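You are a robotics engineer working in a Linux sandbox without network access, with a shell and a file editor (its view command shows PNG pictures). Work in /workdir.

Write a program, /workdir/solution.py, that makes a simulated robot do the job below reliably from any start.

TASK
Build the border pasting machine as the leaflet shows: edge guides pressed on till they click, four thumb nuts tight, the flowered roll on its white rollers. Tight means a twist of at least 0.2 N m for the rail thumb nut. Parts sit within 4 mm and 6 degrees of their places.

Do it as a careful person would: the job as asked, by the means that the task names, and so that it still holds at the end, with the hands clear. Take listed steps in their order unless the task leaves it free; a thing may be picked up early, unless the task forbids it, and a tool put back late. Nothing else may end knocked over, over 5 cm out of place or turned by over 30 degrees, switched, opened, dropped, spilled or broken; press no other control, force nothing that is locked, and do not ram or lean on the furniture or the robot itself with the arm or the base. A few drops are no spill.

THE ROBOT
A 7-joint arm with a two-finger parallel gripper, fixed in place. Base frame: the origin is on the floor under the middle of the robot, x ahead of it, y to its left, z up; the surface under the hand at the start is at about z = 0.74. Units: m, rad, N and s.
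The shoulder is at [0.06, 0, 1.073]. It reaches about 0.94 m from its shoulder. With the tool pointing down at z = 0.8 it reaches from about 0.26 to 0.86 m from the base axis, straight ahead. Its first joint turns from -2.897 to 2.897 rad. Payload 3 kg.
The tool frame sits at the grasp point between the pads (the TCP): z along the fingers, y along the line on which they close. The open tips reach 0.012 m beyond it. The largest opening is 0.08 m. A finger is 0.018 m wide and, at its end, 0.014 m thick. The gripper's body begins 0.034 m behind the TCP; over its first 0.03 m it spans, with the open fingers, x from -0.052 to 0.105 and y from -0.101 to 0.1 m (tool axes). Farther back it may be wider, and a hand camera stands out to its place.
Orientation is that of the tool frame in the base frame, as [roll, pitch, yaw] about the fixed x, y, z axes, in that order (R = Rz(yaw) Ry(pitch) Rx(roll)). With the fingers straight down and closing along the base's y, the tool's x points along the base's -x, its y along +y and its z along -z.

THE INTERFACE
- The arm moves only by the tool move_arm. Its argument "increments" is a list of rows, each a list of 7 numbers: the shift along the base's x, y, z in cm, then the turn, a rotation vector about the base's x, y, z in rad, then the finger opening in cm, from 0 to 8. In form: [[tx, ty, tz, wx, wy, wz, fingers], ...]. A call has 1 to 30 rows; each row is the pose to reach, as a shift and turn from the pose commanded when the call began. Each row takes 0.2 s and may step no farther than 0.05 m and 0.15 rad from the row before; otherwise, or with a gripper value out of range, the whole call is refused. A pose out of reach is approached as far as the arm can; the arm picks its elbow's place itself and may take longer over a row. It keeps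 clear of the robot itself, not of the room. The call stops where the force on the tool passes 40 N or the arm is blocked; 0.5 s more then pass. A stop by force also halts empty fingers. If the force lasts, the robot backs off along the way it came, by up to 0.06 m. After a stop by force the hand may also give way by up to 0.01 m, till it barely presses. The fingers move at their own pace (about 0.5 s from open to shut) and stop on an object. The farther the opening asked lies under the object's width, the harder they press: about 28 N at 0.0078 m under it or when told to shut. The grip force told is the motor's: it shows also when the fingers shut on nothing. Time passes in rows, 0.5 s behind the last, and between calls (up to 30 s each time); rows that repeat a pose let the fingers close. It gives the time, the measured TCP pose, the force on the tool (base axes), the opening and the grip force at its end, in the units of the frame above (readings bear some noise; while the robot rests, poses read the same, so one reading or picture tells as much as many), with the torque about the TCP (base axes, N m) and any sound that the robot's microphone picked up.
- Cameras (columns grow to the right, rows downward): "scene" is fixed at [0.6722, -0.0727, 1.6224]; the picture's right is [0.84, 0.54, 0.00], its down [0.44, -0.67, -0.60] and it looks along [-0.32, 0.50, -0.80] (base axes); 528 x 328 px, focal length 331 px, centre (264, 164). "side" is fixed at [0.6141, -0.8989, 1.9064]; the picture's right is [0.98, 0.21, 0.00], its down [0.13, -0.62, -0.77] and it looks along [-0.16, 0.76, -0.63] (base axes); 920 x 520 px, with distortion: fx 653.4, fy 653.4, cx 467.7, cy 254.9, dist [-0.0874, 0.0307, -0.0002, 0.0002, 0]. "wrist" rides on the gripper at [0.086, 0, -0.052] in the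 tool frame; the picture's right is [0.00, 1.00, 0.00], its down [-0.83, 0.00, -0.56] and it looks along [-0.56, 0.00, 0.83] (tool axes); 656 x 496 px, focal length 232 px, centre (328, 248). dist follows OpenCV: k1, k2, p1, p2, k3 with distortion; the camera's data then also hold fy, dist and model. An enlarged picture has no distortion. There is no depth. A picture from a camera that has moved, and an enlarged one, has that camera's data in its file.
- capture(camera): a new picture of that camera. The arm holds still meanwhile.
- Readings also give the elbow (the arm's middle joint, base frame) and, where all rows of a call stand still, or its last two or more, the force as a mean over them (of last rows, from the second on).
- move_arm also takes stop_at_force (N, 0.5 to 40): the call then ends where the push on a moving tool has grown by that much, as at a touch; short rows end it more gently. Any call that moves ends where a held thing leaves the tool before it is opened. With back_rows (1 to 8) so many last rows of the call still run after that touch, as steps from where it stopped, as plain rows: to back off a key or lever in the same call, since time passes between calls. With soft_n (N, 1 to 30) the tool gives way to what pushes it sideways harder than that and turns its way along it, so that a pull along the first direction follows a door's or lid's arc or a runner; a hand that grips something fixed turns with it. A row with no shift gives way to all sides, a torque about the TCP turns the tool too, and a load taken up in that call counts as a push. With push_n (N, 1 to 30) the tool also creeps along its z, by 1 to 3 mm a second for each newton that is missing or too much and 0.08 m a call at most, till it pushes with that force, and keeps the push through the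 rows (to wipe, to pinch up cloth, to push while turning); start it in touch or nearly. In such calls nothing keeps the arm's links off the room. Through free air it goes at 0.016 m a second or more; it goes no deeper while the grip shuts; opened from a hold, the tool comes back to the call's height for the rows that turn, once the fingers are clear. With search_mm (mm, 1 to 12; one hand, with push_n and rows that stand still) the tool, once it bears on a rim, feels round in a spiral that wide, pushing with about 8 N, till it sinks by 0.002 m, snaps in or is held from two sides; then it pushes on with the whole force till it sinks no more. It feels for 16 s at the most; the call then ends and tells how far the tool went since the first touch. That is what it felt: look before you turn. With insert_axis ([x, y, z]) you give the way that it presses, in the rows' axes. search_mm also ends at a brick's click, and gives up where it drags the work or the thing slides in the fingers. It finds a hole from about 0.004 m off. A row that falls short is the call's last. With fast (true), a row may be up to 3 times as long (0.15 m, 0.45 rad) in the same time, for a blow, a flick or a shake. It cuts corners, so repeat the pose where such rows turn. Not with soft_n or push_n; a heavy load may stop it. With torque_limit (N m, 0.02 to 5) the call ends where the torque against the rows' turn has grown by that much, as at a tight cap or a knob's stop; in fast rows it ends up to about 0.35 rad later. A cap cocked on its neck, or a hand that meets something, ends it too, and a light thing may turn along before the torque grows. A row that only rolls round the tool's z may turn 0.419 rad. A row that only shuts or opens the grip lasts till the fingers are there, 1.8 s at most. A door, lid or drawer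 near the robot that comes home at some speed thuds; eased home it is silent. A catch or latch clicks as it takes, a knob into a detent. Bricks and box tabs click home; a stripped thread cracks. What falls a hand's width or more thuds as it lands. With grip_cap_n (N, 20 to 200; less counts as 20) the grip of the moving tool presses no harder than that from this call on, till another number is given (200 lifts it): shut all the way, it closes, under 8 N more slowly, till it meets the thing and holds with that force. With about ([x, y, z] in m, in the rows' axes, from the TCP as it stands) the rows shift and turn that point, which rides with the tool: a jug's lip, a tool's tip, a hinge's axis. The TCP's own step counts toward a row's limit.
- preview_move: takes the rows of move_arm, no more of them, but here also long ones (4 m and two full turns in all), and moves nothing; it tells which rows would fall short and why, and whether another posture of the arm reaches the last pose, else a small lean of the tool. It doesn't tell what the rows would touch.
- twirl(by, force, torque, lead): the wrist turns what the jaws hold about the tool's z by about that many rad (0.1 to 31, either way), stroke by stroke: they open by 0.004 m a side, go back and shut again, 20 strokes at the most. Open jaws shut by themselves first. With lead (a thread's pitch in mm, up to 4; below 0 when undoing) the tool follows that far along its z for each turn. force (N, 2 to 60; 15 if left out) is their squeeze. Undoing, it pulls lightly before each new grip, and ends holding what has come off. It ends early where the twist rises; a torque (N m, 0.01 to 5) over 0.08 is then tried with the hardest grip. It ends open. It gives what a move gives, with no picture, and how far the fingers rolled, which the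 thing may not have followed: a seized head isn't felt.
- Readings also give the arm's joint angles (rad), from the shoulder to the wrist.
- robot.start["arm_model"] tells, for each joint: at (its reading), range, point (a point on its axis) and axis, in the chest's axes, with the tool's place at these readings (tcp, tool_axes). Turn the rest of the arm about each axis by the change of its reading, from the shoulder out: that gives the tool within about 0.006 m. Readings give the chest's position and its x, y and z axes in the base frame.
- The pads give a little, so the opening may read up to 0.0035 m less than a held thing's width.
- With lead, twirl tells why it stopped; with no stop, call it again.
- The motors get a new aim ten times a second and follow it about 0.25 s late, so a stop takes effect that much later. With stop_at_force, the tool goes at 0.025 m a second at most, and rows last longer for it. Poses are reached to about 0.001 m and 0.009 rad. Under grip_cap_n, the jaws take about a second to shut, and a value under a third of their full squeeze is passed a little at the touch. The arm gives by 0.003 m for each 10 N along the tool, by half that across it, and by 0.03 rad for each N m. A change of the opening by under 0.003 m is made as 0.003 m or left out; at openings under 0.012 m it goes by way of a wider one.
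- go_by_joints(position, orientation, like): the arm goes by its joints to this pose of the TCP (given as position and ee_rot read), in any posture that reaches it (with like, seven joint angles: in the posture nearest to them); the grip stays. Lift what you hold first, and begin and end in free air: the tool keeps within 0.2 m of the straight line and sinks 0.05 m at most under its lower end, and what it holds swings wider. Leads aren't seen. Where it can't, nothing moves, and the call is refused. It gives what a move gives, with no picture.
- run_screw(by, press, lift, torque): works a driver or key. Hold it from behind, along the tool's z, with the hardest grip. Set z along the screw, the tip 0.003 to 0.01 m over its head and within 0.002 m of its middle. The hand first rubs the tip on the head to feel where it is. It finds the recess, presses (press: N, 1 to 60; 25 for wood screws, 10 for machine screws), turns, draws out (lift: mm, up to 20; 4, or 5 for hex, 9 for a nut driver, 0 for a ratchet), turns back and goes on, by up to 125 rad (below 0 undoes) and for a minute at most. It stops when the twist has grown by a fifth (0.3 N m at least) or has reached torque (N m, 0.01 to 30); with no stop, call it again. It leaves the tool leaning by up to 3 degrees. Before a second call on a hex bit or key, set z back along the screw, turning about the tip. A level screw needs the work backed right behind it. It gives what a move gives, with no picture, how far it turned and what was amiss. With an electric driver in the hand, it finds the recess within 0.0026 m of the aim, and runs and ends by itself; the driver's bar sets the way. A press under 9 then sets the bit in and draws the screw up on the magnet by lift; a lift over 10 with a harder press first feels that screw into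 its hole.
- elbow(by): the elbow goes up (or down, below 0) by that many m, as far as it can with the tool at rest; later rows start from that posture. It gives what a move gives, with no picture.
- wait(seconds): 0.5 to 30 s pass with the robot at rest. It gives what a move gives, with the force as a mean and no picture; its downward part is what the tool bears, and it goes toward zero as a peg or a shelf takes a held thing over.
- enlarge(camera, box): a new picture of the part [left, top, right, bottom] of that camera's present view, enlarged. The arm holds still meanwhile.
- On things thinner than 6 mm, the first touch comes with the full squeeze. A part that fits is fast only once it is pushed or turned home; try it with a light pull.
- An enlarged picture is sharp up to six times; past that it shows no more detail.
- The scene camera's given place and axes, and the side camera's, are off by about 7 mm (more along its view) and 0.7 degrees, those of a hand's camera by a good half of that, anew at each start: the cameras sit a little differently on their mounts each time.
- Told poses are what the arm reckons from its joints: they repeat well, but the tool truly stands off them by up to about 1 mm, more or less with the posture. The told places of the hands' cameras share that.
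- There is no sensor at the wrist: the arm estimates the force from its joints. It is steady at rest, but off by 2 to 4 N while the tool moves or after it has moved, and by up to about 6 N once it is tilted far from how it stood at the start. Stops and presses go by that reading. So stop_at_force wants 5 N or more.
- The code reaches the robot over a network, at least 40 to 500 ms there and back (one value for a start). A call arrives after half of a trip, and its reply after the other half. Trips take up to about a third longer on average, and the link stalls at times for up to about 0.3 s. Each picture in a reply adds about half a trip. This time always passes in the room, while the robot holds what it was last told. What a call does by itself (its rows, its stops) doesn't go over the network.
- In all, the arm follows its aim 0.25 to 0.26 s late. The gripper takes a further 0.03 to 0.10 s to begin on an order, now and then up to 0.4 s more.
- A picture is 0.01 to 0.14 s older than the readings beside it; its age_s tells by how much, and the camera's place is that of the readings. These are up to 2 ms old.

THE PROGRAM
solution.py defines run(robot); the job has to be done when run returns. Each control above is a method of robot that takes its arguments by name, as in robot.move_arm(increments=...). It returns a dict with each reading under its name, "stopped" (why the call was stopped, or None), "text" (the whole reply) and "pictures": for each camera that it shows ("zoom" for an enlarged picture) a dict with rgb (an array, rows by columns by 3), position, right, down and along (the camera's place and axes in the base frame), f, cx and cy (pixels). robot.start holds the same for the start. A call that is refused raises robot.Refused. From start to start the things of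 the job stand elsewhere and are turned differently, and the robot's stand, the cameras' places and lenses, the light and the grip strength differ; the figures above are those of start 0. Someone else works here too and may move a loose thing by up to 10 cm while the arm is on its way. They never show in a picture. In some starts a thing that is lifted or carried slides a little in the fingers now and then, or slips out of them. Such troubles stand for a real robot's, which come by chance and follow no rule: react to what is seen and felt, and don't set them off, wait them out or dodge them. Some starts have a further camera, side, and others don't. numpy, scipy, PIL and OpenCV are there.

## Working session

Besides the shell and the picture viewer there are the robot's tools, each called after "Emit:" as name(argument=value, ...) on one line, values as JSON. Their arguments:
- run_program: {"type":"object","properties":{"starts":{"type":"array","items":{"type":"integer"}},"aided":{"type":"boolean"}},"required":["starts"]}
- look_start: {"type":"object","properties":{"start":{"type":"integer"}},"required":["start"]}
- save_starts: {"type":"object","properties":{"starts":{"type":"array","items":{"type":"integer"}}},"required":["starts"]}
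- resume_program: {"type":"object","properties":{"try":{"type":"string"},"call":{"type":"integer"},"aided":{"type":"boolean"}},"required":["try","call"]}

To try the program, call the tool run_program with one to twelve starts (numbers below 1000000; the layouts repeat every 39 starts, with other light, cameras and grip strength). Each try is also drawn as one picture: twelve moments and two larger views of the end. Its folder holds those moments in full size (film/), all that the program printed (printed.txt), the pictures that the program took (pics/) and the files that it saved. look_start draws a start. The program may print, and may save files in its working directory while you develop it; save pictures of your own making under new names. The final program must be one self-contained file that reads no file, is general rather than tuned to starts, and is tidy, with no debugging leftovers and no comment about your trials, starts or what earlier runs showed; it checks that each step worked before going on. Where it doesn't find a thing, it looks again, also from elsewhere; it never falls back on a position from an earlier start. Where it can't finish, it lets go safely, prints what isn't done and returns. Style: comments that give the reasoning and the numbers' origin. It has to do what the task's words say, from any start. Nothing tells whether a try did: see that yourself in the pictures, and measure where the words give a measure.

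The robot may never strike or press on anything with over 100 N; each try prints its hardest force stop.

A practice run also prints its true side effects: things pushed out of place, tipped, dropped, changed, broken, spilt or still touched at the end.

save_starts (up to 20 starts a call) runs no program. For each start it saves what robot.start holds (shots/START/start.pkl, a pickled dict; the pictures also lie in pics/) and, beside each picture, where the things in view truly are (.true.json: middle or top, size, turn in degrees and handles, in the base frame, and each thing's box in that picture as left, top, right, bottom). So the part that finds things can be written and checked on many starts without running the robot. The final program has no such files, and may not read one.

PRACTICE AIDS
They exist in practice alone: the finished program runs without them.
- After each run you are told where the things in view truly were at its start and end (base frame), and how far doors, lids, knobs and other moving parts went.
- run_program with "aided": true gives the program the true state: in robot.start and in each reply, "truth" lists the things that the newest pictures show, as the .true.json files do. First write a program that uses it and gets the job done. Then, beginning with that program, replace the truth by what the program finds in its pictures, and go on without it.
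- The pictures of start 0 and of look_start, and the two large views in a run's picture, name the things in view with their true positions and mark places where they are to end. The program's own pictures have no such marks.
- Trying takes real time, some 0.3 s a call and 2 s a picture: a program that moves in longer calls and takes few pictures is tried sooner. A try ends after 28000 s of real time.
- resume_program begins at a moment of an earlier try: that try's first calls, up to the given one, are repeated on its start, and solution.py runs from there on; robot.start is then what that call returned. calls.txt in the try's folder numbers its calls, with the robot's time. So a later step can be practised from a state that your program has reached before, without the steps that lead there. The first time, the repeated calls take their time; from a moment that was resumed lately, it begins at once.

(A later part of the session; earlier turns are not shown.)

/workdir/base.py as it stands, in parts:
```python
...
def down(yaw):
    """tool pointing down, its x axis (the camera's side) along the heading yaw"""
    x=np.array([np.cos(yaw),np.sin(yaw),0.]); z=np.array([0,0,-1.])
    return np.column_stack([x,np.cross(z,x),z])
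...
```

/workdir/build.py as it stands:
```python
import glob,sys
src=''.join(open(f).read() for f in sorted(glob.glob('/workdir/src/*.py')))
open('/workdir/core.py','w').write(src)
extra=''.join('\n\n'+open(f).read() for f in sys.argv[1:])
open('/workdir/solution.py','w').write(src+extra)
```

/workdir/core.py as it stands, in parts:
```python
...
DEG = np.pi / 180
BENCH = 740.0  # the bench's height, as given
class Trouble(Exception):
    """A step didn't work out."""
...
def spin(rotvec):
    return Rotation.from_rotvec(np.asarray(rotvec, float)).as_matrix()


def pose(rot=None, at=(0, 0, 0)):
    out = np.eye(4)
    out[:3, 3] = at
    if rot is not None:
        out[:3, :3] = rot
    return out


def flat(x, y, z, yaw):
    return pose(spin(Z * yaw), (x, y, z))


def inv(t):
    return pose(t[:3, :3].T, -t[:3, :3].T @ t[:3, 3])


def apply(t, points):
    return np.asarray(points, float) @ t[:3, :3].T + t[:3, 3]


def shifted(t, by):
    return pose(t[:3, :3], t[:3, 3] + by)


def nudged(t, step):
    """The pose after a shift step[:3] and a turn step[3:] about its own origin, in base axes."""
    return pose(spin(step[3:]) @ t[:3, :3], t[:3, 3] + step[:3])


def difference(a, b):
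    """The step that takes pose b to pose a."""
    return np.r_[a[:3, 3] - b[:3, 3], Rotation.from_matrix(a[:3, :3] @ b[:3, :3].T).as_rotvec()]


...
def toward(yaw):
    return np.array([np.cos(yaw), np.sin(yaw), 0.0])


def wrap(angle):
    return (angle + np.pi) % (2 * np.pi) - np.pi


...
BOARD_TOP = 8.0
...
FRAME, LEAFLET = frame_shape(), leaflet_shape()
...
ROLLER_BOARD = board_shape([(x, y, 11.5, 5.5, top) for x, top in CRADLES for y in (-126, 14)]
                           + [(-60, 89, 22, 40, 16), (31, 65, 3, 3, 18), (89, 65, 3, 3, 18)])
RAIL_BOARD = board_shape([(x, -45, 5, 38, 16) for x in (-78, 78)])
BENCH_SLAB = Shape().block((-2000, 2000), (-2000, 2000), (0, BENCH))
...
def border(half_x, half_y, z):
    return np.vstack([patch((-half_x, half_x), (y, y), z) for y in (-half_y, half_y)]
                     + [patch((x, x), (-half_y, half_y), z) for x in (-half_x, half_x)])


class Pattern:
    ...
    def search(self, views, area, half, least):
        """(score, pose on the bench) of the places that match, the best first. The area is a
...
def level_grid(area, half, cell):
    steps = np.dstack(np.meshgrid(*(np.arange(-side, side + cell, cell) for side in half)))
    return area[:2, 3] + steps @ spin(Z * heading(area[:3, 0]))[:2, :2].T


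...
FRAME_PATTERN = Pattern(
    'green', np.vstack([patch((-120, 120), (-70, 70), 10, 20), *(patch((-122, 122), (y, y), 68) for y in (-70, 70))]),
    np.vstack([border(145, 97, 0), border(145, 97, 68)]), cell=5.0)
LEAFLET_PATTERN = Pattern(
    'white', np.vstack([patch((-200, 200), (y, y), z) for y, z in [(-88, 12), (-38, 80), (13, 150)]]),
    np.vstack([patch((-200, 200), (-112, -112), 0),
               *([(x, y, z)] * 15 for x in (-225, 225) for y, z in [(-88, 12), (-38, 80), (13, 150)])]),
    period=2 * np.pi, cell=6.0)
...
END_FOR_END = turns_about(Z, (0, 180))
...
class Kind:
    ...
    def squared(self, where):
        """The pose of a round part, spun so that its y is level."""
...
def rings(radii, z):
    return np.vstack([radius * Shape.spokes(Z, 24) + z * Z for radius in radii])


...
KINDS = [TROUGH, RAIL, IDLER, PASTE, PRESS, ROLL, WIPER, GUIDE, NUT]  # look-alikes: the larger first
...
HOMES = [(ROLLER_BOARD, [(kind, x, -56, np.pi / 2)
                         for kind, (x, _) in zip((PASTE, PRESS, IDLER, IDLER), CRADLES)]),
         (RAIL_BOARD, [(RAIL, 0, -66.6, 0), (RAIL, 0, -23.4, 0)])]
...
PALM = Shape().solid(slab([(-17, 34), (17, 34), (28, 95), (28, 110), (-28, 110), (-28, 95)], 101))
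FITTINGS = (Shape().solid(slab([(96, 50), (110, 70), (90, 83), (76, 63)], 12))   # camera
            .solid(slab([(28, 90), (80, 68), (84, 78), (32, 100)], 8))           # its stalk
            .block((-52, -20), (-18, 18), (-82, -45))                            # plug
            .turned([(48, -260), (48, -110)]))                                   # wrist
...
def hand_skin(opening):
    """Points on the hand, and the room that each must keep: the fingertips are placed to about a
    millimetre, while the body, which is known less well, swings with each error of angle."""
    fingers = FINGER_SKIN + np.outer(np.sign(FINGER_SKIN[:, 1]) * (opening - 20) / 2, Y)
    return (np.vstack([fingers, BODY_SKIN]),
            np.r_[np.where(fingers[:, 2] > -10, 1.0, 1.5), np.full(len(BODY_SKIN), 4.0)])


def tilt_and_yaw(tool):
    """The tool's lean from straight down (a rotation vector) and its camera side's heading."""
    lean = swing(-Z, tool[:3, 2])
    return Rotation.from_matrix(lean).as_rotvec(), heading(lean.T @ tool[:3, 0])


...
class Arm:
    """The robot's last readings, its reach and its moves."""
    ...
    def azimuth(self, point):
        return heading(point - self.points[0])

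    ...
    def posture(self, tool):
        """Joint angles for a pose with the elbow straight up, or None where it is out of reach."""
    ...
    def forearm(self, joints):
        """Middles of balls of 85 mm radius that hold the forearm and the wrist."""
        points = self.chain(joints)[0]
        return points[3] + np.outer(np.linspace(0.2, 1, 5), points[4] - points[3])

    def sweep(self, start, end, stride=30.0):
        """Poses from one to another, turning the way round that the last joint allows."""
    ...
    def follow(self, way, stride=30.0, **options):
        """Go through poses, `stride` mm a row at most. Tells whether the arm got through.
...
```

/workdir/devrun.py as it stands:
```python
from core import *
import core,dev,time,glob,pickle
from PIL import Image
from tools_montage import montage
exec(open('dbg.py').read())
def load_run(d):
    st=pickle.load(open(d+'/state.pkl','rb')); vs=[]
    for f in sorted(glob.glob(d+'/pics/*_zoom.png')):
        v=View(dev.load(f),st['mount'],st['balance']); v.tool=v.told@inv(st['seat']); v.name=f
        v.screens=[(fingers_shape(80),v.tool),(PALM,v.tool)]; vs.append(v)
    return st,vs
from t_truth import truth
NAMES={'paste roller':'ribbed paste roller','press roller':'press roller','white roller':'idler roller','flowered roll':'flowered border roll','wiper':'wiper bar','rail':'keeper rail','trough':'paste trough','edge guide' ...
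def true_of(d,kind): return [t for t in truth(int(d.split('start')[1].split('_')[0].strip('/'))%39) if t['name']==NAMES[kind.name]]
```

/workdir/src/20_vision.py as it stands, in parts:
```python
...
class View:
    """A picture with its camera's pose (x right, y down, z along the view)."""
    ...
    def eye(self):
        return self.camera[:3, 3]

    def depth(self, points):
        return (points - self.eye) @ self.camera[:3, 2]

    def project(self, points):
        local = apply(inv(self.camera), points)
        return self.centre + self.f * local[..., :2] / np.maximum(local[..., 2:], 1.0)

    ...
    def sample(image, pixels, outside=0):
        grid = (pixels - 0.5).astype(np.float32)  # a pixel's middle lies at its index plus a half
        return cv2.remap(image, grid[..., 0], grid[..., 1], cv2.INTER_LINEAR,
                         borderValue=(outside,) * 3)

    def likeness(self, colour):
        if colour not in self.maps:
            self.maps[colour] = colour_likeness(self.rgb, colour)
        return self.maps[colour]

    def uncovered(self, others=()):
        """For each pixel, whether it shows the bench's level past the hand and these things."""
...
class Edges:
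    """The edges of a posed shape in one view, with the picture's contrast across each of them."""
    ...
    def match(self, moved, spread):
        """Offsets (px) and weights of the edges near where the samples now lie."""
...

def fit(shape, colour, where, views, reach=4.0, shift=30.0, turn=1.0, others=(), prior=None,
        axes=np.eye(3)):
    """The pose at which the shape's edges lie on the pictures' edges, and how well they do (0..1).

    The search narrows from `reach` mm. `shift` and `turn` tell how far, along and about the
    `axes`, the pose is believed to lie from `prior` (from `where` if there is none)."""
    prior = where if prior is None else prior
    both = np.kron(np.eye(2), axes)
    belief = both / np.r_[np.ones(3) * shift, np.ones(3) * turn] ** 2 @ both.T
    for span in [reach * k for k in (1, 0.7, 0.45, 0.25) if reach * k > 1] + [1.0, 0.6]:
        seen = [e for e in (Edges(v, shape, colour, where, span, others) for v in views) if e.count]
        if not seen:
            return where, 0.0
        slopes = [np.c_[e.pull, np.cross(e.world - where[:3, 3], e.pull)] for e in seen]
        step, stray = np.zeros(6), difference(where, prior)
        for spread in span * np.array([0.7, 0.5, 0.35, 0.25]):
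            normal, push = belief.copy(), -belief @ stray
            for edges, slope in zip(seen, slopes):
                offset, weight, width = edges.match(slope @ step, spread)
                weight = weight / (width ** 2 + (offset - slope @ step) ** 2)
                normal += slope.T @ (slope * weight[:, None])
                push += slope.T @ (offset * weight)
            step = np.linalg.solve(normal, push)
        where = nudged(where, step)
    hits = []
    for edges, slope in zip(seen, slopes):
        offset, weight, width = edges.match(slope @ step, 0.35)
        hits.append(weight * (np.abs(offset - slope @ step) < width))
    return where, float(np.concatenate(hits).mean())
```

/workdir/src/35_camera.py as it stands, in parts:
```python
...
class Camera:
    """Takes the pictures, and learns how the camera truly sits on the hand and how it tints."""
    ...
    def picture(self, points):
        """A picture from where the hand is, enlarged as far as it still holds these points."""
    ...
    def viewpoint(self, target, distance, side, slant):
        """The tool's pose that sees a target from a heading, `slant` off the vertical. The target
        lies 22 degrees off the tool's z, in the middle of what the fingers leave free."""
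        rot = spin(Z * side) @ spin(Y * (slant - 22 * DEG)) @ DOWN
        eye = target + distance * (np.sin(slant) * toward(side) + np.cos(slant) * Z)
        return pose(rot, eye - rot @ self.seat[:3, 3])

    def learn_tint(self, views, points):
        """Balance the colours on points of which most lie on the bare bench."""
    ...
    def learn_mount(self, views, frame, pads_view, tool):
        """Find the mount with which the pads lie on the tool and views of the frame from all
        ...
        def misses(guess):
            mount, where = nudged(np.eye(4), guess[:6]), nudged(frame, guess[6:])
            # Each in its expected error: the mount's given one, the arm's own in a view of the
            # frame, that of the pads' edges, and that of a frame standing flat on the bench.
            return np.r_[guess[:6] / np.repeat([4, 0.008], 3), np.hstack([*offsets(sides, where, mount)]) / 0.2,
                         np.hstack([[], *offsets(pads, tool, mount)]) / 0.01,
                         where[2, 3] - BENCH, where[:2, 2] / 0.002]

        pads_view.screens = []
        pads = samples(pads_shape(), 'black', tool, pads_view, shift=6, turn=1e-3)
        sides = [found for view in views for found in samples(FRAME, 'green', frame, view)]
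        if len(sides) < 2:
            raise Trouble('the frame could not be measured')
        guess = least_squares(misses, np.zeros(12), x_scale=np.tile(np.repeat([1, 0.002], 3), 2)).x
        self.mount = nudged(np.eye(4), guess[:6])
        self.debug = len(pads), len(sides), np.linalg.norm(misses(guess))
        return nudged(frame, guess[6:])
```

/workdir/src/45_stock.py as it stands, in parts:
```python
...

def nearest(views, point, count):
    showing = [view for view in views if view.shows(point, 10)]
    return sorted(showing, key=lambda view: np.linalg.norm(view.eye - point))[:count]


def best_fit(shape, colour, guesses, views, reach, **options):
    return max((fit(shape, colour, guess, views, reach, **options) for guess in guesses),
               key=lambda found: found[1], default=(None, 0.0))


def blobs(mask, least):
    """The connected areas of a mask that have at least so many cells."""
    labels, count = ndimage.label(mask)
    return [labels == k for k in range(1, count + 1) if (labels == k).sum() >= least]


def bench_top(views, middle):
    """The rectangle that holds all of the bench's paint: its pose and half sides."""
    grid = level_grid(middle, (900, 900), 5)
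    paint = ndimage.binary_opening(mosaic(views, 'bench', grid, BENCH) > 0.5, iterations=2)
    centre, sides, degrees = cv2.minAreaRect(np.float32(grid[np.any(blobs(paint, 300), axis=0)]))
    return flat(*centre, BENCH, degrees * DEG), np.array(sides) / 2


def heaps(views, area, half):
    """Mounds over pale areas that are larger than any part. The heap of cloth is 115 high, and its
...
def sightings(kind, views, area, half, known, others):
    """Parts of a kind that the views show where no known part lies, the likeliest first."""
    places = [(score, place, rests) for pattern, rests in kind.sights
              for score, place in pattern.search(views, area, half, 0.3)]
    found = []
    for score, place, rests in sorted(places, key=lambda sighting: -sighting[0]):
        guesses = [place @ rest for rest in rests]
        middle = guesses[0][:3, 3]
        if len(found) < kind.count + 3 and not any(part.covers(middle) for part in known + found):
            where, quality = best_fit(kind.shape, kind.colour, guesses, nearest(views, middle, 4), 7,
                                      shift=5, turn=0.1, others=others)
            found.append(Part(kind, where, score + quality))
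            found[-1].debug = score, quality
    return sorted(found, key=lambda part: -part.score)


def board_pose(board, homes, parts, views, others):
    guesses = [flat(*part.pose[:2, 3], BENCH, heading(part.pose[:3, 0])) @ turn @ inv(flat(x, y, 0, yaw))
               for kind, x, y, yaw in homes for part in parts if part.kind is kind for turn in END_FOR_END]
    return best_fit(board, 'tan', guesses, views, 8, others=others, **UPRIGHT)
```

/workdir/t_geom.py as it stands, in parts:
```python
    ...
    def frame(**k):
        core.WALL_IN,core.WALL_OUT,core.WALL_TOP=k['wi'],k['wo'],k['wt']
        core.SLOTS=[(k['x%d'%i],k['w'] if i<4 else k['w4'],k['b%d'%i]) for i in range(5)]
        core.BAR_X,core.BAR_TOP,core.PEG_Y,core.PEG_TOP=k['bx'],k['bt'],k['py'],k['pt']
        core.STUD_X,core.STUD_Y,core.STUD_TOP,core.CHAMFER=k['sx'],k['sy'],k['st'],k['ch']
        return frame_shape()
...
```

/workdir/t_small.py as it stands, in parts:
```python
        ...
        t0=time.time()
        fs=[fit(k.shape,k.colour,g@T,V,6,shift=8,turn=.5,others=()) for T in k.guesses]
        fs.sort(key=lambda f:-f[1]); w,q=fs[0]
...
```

```bash
cd /workdir && python - <<'E'
p='src/20_vision.py'; s=open(p).read()
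a=s.index('def fit(')
s=s[:a]+'''def fit(shape, colour, where, views, reach=4.0, shift=30.0, turn=1.0, others=(), prior=None,
        axes=np.eye(3), slack=0.7):
    """The pose at which the shape's edges lie on the pictures' edges, and how well they do (0..1).

    The search narrows from `reach` mm. `shift` and `turn` tell how far, along and about the
    `axes`, the pose is believed to lie from `prior` (from `where` if there is none). Each view
    may be off by `slack` on its own, as the arm truly stands off its told poses."""
    prior = where if prior is None else prior
    both = np.kron(np.eye(2), axes)
    belief = np.eye(6 + 3 * len(views)) / slack ** 2
    belief[:6, :6] = both / np.r_[np.ones(3) * shift, np.ones(3) * turn] ** 2 @ both.T
    offs = np.zeros((len(views), 3))
    for span in [reach * k for k in (1, 0.7, 0.45, 0.25) if reach * k > 1] + [1.0, 0.6]:
        seen = []
        for view, off, own in zip(views, offs, np.eye(len(views))):
            edges = Edges(view, shape, colour, shifted(where, off), span, others)
            if edges.count:
                seen.append((edges, np.c_[edges.pull, np.cross(edges.world - where[:3, 3], edges.pull),
                                          np.kron(own, edges.pull)]))
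        if not seen:
            return where, 0.0
        step, stray = np.zeros(len(belief)), np.r_[difference(where, prior), offs.ravel()]
        for spread in span * np.array([0.7, 0.5, 0.35, 0.25]):
            normal, push = belief.copy(), -belief @ stray
            for edges, slope in seen:
                offset, weight, width = edges.match(slope @ step, spread)
                weight = weight / (width ** 2 + (offset - slope @ step) ** 2)
                normal += slope.T @ (slope * weight[:, None])
                push += slope.T @ (offset * weight)
            step = np.linalg.solve(normal, push)
        where, offs = nudged(where, step[:6]), offs + step[6:].reshape(-1, 3)
    hits = []
    for edges, slope in seen:
        offset, weight, width = edges.match(slope @ step, 0.35)
        hits.append(weight * (np.abs(offset - slope @ step) < width))
    hits = np.concatenate(hits)
    return where, float(hits.sum() / (len(hits) + 10))  # a few samples alone prove little
'''
open(p,'w').write(s)
E
python build.py; 
(python t_small.py v/a.png 1 3 8 13 19 > /tmp/a.txt 2>&1 & python t_small.py v/b.png 24 25 27 34 38 > /tmp/b.txt 2>&1; wait); cat /tmp/a.txt /tmp/b.txt | awk '{print $1,$2,$5,$7,$9,$(NF-1)}' | paste - - - - - -
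```

```text
1 thum 0.76 0.48 3 2/0	1 thum 0.76 0.46 8 44/44	1 thum 0.81 0.47 5 1/0	1 thum 0.72 0.48 5 1/0	1 edge 0.89 0.59 7 91/91	1 edge 0.94 0.69 7 90/90
3 thum 0.78 0.55 5 1/0	3 thum 0.77 0.54 5 1/0	3 thum 0.82 0.53 5 1/0	3 thum 0.87 0.54 2 90/90	3 edge 0.91 0.71 6 91/91	3 edge 0.91 0.71 8 91/91
8 thum 0.60 0.44 1 88/90	8 thum 0.78 0.53 4 2/0	8 thum 0.77 0.54 5 1/0	8 thum 0.80 0.51 5 1/0	8 edge 0.92 0.67 7 90/90	8 edge 0.91 0.69 8 91/91
13 thum 0.76 0.48 4 1/0	13 thum 0.78 0.53 4 1/0	13 thum 0.73 0.49 4 1/0	13 thum 0.81 0.54 4 39/39	13 edge 0.92 0.67 6 91/91	13 edge 0.90 0.65 6 91/91
19 thum 0.79 0.49 4 1/0	19 thum 0.78 0.49 5 1/0	19 thum 0.76 0.49 4 1/0	19 thum 0.77 0.49 5 1/0	19 edge 0.90 0.66 6 91/91	19 edge 0.92 0.62 7 91/91
24 thum 0.75 0.45 5 1/0	24 thum 0.71 0.41 2 1/0	24 thum 0.79 0.45 9 0/0	24 thum 0.72 0.41 2 1/0	24 edge 0.91 0.70 6 91/91	24 edge 0.88 0.56 6 91/91
25 thum 0.78 0.47 6 14/14	25 thum 0.77 0.51 5 1/0	25 thum 0.75 0.49 5 1/0	25 thum 0.86 0.51 3 90/90	25 edge 0.79 0.61 5 90/90	25 edge 0.92 0.66 6 90/90
27 thum 0.82 0.48 5 1/0	27 thum 0.40 0.34 1 148/90	27 thum 0.76 0.46 3 1/0	27 thum 0.77 0.47 3 1/0	27 edge 0.89 0.58 5 91/91	27 edge 0.90 0.67 6 91/91
34 thum 0.77 0.50 5 1/0	34 thum 0.79 0.51 5 1/0	34 thum 0.79 0.52 5 1/0	34 thum 0.83 0.52 5 1/0	34 edge 0.91 0.63 6 91/91	34 edge 0.92 0.69 7 91/91
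38 thum 0.78 0.48 3 1/0	38 thum 0.81 0.51 5 1/0	38 thum 0.79 0.50 4 1/0	38 thum 0.79 0.50 5 1/0	38 edge 0.86 0.67 8 90/90	38 edge 0.90 0.72 6 91/91
```

View /workdir/v/b.png

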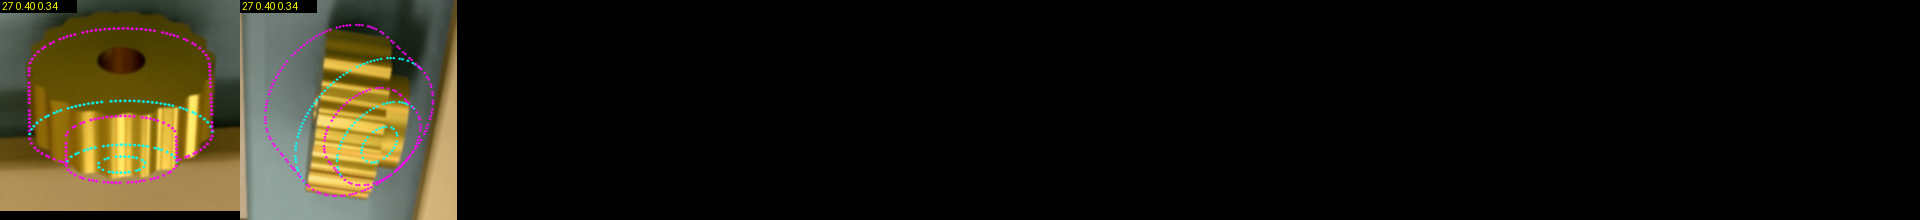

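```bash
cd /workdir && python - <<'E'
p='src/45_stock.py'; s=open(p).read()
s=s.replace('''def blobs(''','''def centred(views, colour, point, radius):
    """The point at which the rays to the middle of the colour round a point meet."""
    for _ in range(5):
        normal, push = 0.02 * np.eye(3), 0.02 * point
        for view in views:
            disc = view.project(point) + rings(np.linspace(0.2, 1, 6), 0)[:, :2] * radius * view.f / view.depth(point)
            weights = view.sample(view.likeness(colour), disc[None])[0] * np.linalg.norm(disc - disc.mean(0), axis=1)
            ray = view.ray(np.average(disc, axis=0, weights=weights + 1e-3))
            across = np.eye(3) - np.outer(ray, ray)
            normal, push = normal + across, push + across @ view.eye
        point = np.linalg.solve(normal, push)
    return point


def recognise(kind, where, views, others):
    """The pose of a part that lies about there, from close views, and the fit's quality."""
    guesses = [where @ turn for turn in kind.guesses]
    if kind.half.max() < 20:
        middle = centred(views, kind.colour, where[:3, 3], 1.3 * kind.half.max())
        guesses += [pose(guess[:3, :3], middle) for guess in guesses]
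    where, _ = best_fit(kind.shape, kind.colour, guesses, views, 6, shift=8, turn=0.5, others=others)
    return fit(kind.shape, kind.colour, where, views, 2, others=others)


def blobs(''')
open(p,'w').write(s)
p='t_small.py'; s=open(p).read()
s=s.replace("fs=[fit(k.shape,k.colour,g@T,V,6,shift=8,turn=.5,others=()) for T in k.guesses]","fs=[recognise(k,g,V,())]")
open(p,'w').write(s)
E
python build.py; 
(python t_small.py v/a.png 8 3 > /tmp/a.txt 2>&1 & python t_small.py v/b.png 27 38 > /tmp/b.txt 2>&1; wait); cat /tmp/a.txt /tmp/b.txt | awk '{print $1,$2,$5,$(NF-1),$NF}' | paste - - - - - -
```

```text
8 thum 0.87 92/90 2.9s	8 thum 0.78 2/0 3.0s	8 thum 0.78 1/0 2.8s	8 thum 0.81 1/0 2.9s	8 edge 0.93 90/90 2.7s	8 edge 0.91 91/91 2.8s
3 thum 0.75 1/0 2.7s	3 thum 0.78 1/0 2.7s	3 thum 0.80 1/0 2.8s	3 thum 0.87 90/90 2.6s	3 edge 0.91 91/91 2.8s	3 edge 0.91 91/91 2.9s
27 thum 0.80 1/0 2.9s	27 thum 0.87 92/90 2.8s	27 thum 0.75 1/0 2.8s	27 thum 0.77 1/0 3.0s	27 edge 0.88 91/91 2.6s	27 edge 0.89 91/91 2.7s
38 thum 0.75 1/0 2.6s	38 thum 0.76 1/0 2.7s	38 thum 0.77 1/0 3.0s	38 thum 0.78 1/0 3.1s	38 edge 0.86 90/90 3.3s	38 edge 0.89 91/91 3.2s
```

```bash
cd /workdir && cat > src/40_bench.py <<'E'


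# ---------------------------------------------------------------- the bench and ways over it

UPRIGHT = {'shift': (30, 30, 0.5), 'turn': (0.002, 0.002, 1)}  # beliefs for what stands flat
TALLEST = 270.0  # the leaflet's height


def corners_round(middle, half, yaw=0.0):
    return middle + np.array(list(itertools.product(*((-h, h) for h in half)))) @ spin(Z * yaw).T


def gaps(points, things, most=20.0):
    """How far each point is from the nearest of these (shape, pose), up to `most`."""
    found = np.full(len(points), float(most))
    for shape, where in things:
        found = np.minimum(found, shape.distance(apply(inv(where), points), most))
    return found


def room(tool, opening, things, most=20.0):
    """How much more room the hand has at a pose than it must keep."""
    points, margins = hand_skin(round(opening))
    return (gaps(apply(tool, points), things, most + margins.max()) - margins).min()


def around(point, radius, things):
    return [thing for thing in things if gaps(point[None], [thing], radius)[0] < radius]


class Part:
    def __init__(self, kind, where, score=0.0):
        self.kind, self.pose, self.score = kind, where, score
        self.grip = None  # its pose in the tool's axes, while it is held
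        self.seat = None  # its pose in the frame's axes, once it is built in

    def covers(self, point):
        """Whether a point lies in, over or under the part."""
        plumb = apply(inv(self.pose), point + np.outer(np.arange(-30, 31, 3), Z))
        return np.all(np.abs(plumb) < self.kind.half + 3, axis=1).any()


class Bench:
    """What stands where, and how the hand gets about between it."""

    def __init__(self, robot):
        self.arm = Arm(robot)
        self.camera = Camera(self.arm)
        self.frame = self.top = None
        self.fixtures = [(BENCH_SLAB, flat(0, 0, TALLEST, 0))]  # till it is known what stands there
        self.parts = []
        self.load = None  # the part in the hand

    def place_of(self, part):
        if part is self.load:
            return self.arm.tool @ part.grip
        return part.pose if part.seat is None else self.frame @ part.seat

    def things(self, but=None):
        found = self.fixtures + [(part.kind.shape, self.place_of(part))
                                 for part in self.parts if part not in (but, self.load)]
        return found if self.frame is None else [*found, (FRAME, self.frame)]

    def reachable(self, tool):
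        joints = self.arm.posture(tool)
        return joints is not None and gaps(self.arm.forearm(joints), self.fixtures, 90).min() > 85

    def in_sight(self, tool, target, things):
        sight = np.linspace(target, apply(tool, self.camera.seat[:3, 3]), 60)[3:]
        return gaps(sight, things, 5).min() > 1

    def clear(self, tool, things, margin):
        """Whether the hand and its load pass everything by a margin."""
        load = self.load
        return (room(tool, self.arm.opening if load is None else self.arm.width + 2, things, margin) >= margin
                and (load is None or gaps(apply(tool @ load.grip, load.kind.skin), things, margin).min() >= margin))

    def travel(self, goal):
        """Go up, across and down, no higher than it takes to pass everything by 12 mm."""
        arm, start, things = self.arm, self.arm.tool, self.things()
        for height in min(start[2, 3], goal[2, 3]) + np.array([0, 20, 40, 65, 95, 130, 180, 240, 310]):
            ends = [shifted(end, Z * max(0, height - end[2, 3])) for end in (start, goal)]
            if arm.posture(ends[1]) is None:
                continue
            way = arm.sweep(*ends, stride=25)
            if all(self.clear(tool, things, 12) for tool in way):
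                # A repeated pose keeps the arm, which lags, from cutting a corner.
                if not arm.follow([way[0], *way, way[-1], goal, goal], stride=40 if self.load is None else 26):
                    raise Trouble(f'the arm was held up on its way ({arm.stopped})')
                return
        raise Trouble('no clear way was found')

    def view(self, target, distances, half, turns=(0,), slants=(15, 25, 35, 45), but=None):
        """A picture of the box round a target, from the first viewpoint that is free and from which
        nothing `but` one part hides it. Turns and slants are in degrees; the turns count from the
        side that faces the robot."""
        facing = self.arm.azimuth(target) + np.pi
        for distance, turn, slant in itertools.product(distances, turns, slants):
            tool = self.camera.viewpoint(target, distance, facing + turn * DEG, slant * DEG)
            if (self.clear(tool, self.things(), 15) and self.reachable(tool)
                    and (but is None or self.in_sight(tool, target, self.things(but)))):
                self.travel(tool)
                return self.camera.picture(corners_round(target, half, facing))
        return None

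    def overview(self, x, y):
        return self.view(np.array([x, y, BENCH]), [430], (230, 290, 0))

    def close_views(self, part):
        """Pictures of a part from two sides, the nearer side first."""
        reach = np.linalg.norm(part.kind.half) + 10
        distances, half = np.array([130, 180, 260]) + reach, (reach, reach, 0)
        sides = sorted([(-40, -75, -110, -10), (40, 75, 110, 150, 10)],
                       key=lambda turns: abs(turns[0] * DEG + self.arm.joints[6]))
        middle = self.place_of(part)[:3, 3]
        views = [self.view(middle, distances, half, turns, (35, 22, 45, 8), part) for turns in sides]
        return [view for view in views if view]
E
python - <<'E'
p='/workdir/src/45_stock.py'; s=open(p).read()
s=s.replace("            found[-1].debug = score, quality\n","")
s+='''

class Survey(Bench):
    """Finds the frame, the parts and what else stands on the bench."""

    def find_frame(self):
        """Its place to a centimetre or two. The scene camera tells where to look first."""
        shoulder, ahead = self.arm.points[0], self.arm.azimuth(self.arm.tool[:3, 3])
        scene = View(self.arm.robot.start['pictures']['scene'])
        places = [where[:3, 3] for _, where in FRAME_PATTERN.search([scene], pose(None, shoulder), (850, 850), 0.4)]
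        for place in places[:2] + [shoulder + 550 * toward(ahead + turn * DEG) for turn in (0, 40, -40, 80, -80)]:
            view = self.overview(*place[:2])
            for _, where in FRAME_PATTERN.search([view], pose(None, place), (250, 250), 0.5) if view else ():
                return where, view
        raise Trouble('the frame was not found')

    def overviews(self, middle, aside=0.0):
        """Overlapping pictures of the bench to both sides of a point."""
        places = [(-110, y, 0) for y in (130, 380)] + [(130, y, 0) for y in (380, 130, -130, -380)]
        places += [(-110, y, 0) for y in (-380, -130)]
        places = apply(flat(*middle, self.arm.azimuth(middle)), np.array(places) + aside)
        return [view for view in (self.overview(x, y) for x, y, _ in places) if view]

    def stand_frame(self, guess, views):
        """The frame looks much the same from both ends; its slots tell which is which."""
        where = FRAME_PATTERN.search(views, guess, (60, 60), -1)[0][1]
        views = nearest(views, where[:3, 3], 3)
        ends = [fit(FRAME, 'green', where @ turn, views, 14, **UPRIGHT)[0] for turn in END_FOR_END]
        self.frame, _ = best_fit(FRAME, 'green', ends, views, 6, **UPRIGHT)

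    def calibrate(self, views):
        """Learn the camera's mount from the frame, seen from four sides, and from the pads."""
        middle = apply(self.frame, (0, 0, 45))
        close = [self.view(middle, [250], (150, 150, 40), [turn], (slant, 30, 45))
                 for turn, slant in [(-90, 42), (0, 5), (90, 42), (180, 15)]]
        close = [view for view in close if view]
        self.overview(*(middle - 200 * toward(self.arm.azimuth(middle)))[:2])  # the bench behind the pads
        pads = self.camera.picture(apply(self.arm.tool, corners_round(np.zeros(3), (12, 58, 14))))
        self.frame = self.camera.learn_mount(close + views[:1], self.frame, pads, self.arm.tool)
        for view in views + close:
            view.camera = view.told @ self.camera.mount
        return close

    def take_stock(self):
        guess, view = self.find_frame()
        views = [view, *self.overviews(guess[:3, 3])]
        self.camera.learn_tint(views, apply(guess, np.vstack([border(150, 105, 0), border(180, 135, 0)])))
        self.stand_frame(guess, views)
        self.fixtures = [(BENCH_SLAB, np.eye(4))]
        for _, where in LEAFLET_PATTERN.search(views, self.frame, (600, 600), 0.35)[:1]:
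            self.fixtures.append((LEAFLET, fit(LEAFLET, 'white', where, views, 20, **UPRIGHT)[0]))
        views += self.calibrate(views)
        screens = self.things()[1:]
        for view in views:
            view.uncovered(screens)
        self.top = bench_top(views, self.frame)
        self.fixtures += [(heap, np.eye(4)) for heap in heaps(views, *self.top)]
        spares = []
        for kind in KINDS:
            found = sightings(kind, views, self.top[0], self.top[1] + 10, self.parts, screens)
            self.parts += found[:kind.count]
            spares += found[kind.count:]
        for board, homes in HOMES:
            where, quality = board_pose(board, homes, self.parts, views, self.things()[1:])
            if quality > 0.4:
                self.fixtures.append((board, where))
        for part in sorted(self.parts, key=lambda part: self.arm.azimuth(part.pose[:3, 3])):
            if not self.measure(part):
                self.parts.remove(part)
        self.admit(spares)

    def admit(self, sighted):
        """Take in those of the sighted parts that are still missing and stand a close look."""
        for part in sighted:
            if (sum(known.kind is part.kind for known in self.parts) < part.kind.count
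                    and not any(known.kind is part.kind and known.covers(part.pose[:3, 3]) for known in self.parts)):
                self.parts.append(part)
                if not self.measure(part):
                    self.parts.remove(part)

    def measure(self, part):
        """Look at a loose part closely. Tells whether it is there."""
        views = self.close_views(part)
        others = around(part.pose[:3, 3], 200, self.things(part)[1:])
        where, quality = recognise(part.kind, part.pose, views, others) if views else (None, 0)
        if quality > SEEN:
            part.pose = part.kind.squared(where)
        return quality > SEEN
'''
s=s.replace('''def nearest(views''','''SEEN = 0.58  # a right fit has a quality of 0.7 and more, a wrong one 0.5 and less


def nearest(views''')
open(p,'w').write(s)
p='/workdir/src/35_camera.py'; s=open(p).read()
s=s.replace("        self.debug = len(pads), len(sides), np.linalg.norm(misses(guess))\n","")
open(p,'w').write(s)
E
cat > src/50_plan.py <<'E'


# ---------------------------------------------------------------- choosing grips

HOVER = 28.0  # the fingers come and go along their length, from this far
HAND_CORNERS = np.vstack([corners for shape in (PALM, FITTINGS) for corners, _ in shape.solids])


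def slant_costs(tools):
    """A cost for the lean of each of these tool poses: infinite where the hand's body would be
    in the bench or the fingers lie flatter than 25 degrees."""
    lean = np.arccos(np.clip(-tools[..., 2, 2], -1, 1))
    lowest = (tools[..., 2, :3] @ HAND_CORNERS.T).min(-1) + tools[..., 2, 3]
    return np.where((lean < 65 * DEG) & (lowest > BENCH + 4), lean / (10 * DEG), np.inf)


class Hold:
    """A pose of the hand at a part, with the opening at which the fingers come or go."""

    def __init__(self, cost, tool, opening):
        self.cost, self.tool, self.opening = cost, tool, opening


class Move:
    """A part is taken in a grip and set down at `goal`."""

    def __init__(self, grip, pick, put, goal, cost):
        self.grip, self.pick, self.put, self.goal, self.cost = grip, pick, put, goal, cost


class Planner(Survey):
    """Chooses grips that are free and in reach where a part lies and where it is to go."""

    def wrist_cost(self, tool):
        """How far the last joint is from the middle of its range, as a share of a half turn."""
        turn = self.arm.azimuth(tool[:3, 3]) - tilt_and_yaw(tool)[1] + np.pi
        return abs(wrap(turn - self.arm.limits[:, 6].mean())) / np.pi

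    def hold(self, kind, where, tool, width, plays, things):
        """The hand on a part at `where`, with the best of these plays beside each finger. Its cost
        tells how cramped it is there. None where it can't be."""
        if not self.reachable(tool):
            return None
        both = [*things, (kind.shape, where)]
        openings = np.clip(width + 2 * np.array(plays), 13, 80)  # under 12 the fingers first open wider
        free, opening = max((room(tool, opening, both, 4), opening) for opening in openings)
        for back in (0.3, 0.6, 1.0):
            if free > 0:
                free = min(free, room(tool @ pose(None, -back * HOVER * Z), opening, both, 4))
        above = tool @ pose(None, -HOVER * Z)
        if free <= 0 or not self.reachable(above) or not self.reachable(shifted(above, 40 * Z)):
            return None
        hidden = not self.in_sight(above, tool[:3, 3], things)
        return Hold(0.7 * max(0, 3 - free) + 1.5 * hidden + self.wrist_cost(tool) ** 2, tool, opening)

    def best_pick(self, part, grip, things):
        tools = part.pose @ part.kind.twins @ grip.tool
        costs, best = slant_costs(tools), None
        bounds = costs + [self.wrist_cost(tool) ** 2 if cost < np.inf else 0 for tool, cost in zip(tools, costs)]
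        for i in np.argsort(bounds):
            if bounds[i] >= (best.cost - 0.1 if best else np.inf):
                break
            pick = self.hold(part.kind, part.pose, tools[i], grip.width, (6, 4, 2.5), things)
            if pick and (best is None or costs[i] + pick.cost < best.cost):
                best = Hold(costs[i] + pick.cost, pick.tool, pick.opening)
        return best

    def moves(self, part, grips, stances, places):
        """Moves that set a part down at one of the (cost, pose) places, in one of the (cost, pose)
        stances over it; the better ones first."""
        kind, things = part.kind, self.things(part)
        near = around(part.pose[:3, 3], 300, things)
        highest = max((place for _, place in places), key=lambda place: place[2, 3])
        options, picks, found = [], {}, []
        for grip in grips:
            least = grip.cost + slant_costs(part.pose @ kind.twins @ grip.tool).min()
            for cost, stance in stances:
                costs = cost + slant_costs(highest @ stance @ kind.twins @ grip.tool)
                options += [(least + more, more, grip, stance @ twin)
                            for more, twin in zip(costs, kind.twins) if least + more < np.inf]
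        options.sort(key=lambda option: option[0])
        tried = 0
        for bound, more, grip, stance in options:
            found.sort(key=lambda move: move.cost)
            while found and (found[0].cost <= bound + 0.1 or len(found) > 40):
                yield found.pop(0)
            if grip not in picks:
                picks[grip] = self.best_pick(part, grip, near)
            if picks[grip] is None or tried > 4000:  # that many take half a minute
                continue
            for cost, place in sorted(places, key=lambda p: p[0] + self.wrist_cost(p[1] @ stance @ grip.tool)):
                tried += 1
                put = self.hold(kind, place @ stance, place @ stance @ grip.tool, grip.width, (4, 2.5), things)
                if put:
                    cost += grip.cost + picks[grip].cost + more + put.cost
                    found.append(Move(grip, picks[grip], put, place @ stance, cost))
                    break
        yield from sorted(found, key=lambda move: move.cost)

    def open_spots(self, part):
        """(cost, pose) on the bench and the boards where there is most room to set a part down."""
        things, (area, half) = self.things(part), self.top
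        boards = [thing for thing in things if thing[0] in (ROLLER_BOARD, RAIL_BOARD)]
        footing = rings((0, 0.6 * part.kind.half.max(), part.kind.half.max() + 12), 0)
        spots = []
        for x, y in level_grid(area, half - 70, 25).reshape(-1, 2):
            raised = gaps(footing + (x, y, BENCH + BOARD_TOP / 2), boards, 1) < 0
            spot = np.array([x, y, BENCH + BOARD_TOP * raised[0]])
            reach = np.linalg.norm((spot - self.arm.points[0])[:2])
            if 380 < reach < 720 and raised.all() == raised.any() and gaps(spot + footing + 6 * Z, things).min() > 5:
                crowded = (gaps(spot + rings((30, 50, 75, 100), 15), things) < 6).mean()
                spots.append((6 * crowded + abs(reach - 570) / 100 + np.linalg.norm(spot - part.pose[:3, 3]) / 600, spot))
        chosen = []
        for cost, spot in sorted(spots, key=lambda s: s[0]):
            if len(chosen) < 6 and all(np.linalg.norm(spot - other) > 60 for _, other in chosen):
                chosen.append((cost, spot))
        return [(cost, flat(*spot, yaw * DEG)) for cost, spot in chosen for yaw in range(0, 360, 45)]

    def plan(self, part, seat, depth=None):
        """The next move toward a seat in the frame. A part that can't go there in one grip is
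        first set down in the nearest of its halfway stances that it can be brought to."""
        kind = part.kind
        for move in self.moves(part, kind.grips, [(0, np.eye(4))], [(0, self.frame @ seat)]):
            move.seat = seat
            return move
        for level, halt in enumerate(kind.halts[:depth]):
            places = [(0, self.frame @ place) for place in halt.places] or self.open_spots(part)
            moves = self.moves(part, kind.grips + kind.turning_grips, halt.stances, places) if places else ()
            for move in itertools.islice(moves, 6):
                was, part.pose = part.pose, kind.squared(halt.outcome(move.goal))
                onward = self.plan(part, seat, level)
                part.pose = was
                if onward:
                    move.seat = None
                    return move
        return None
E
```

```text
(no output)
```

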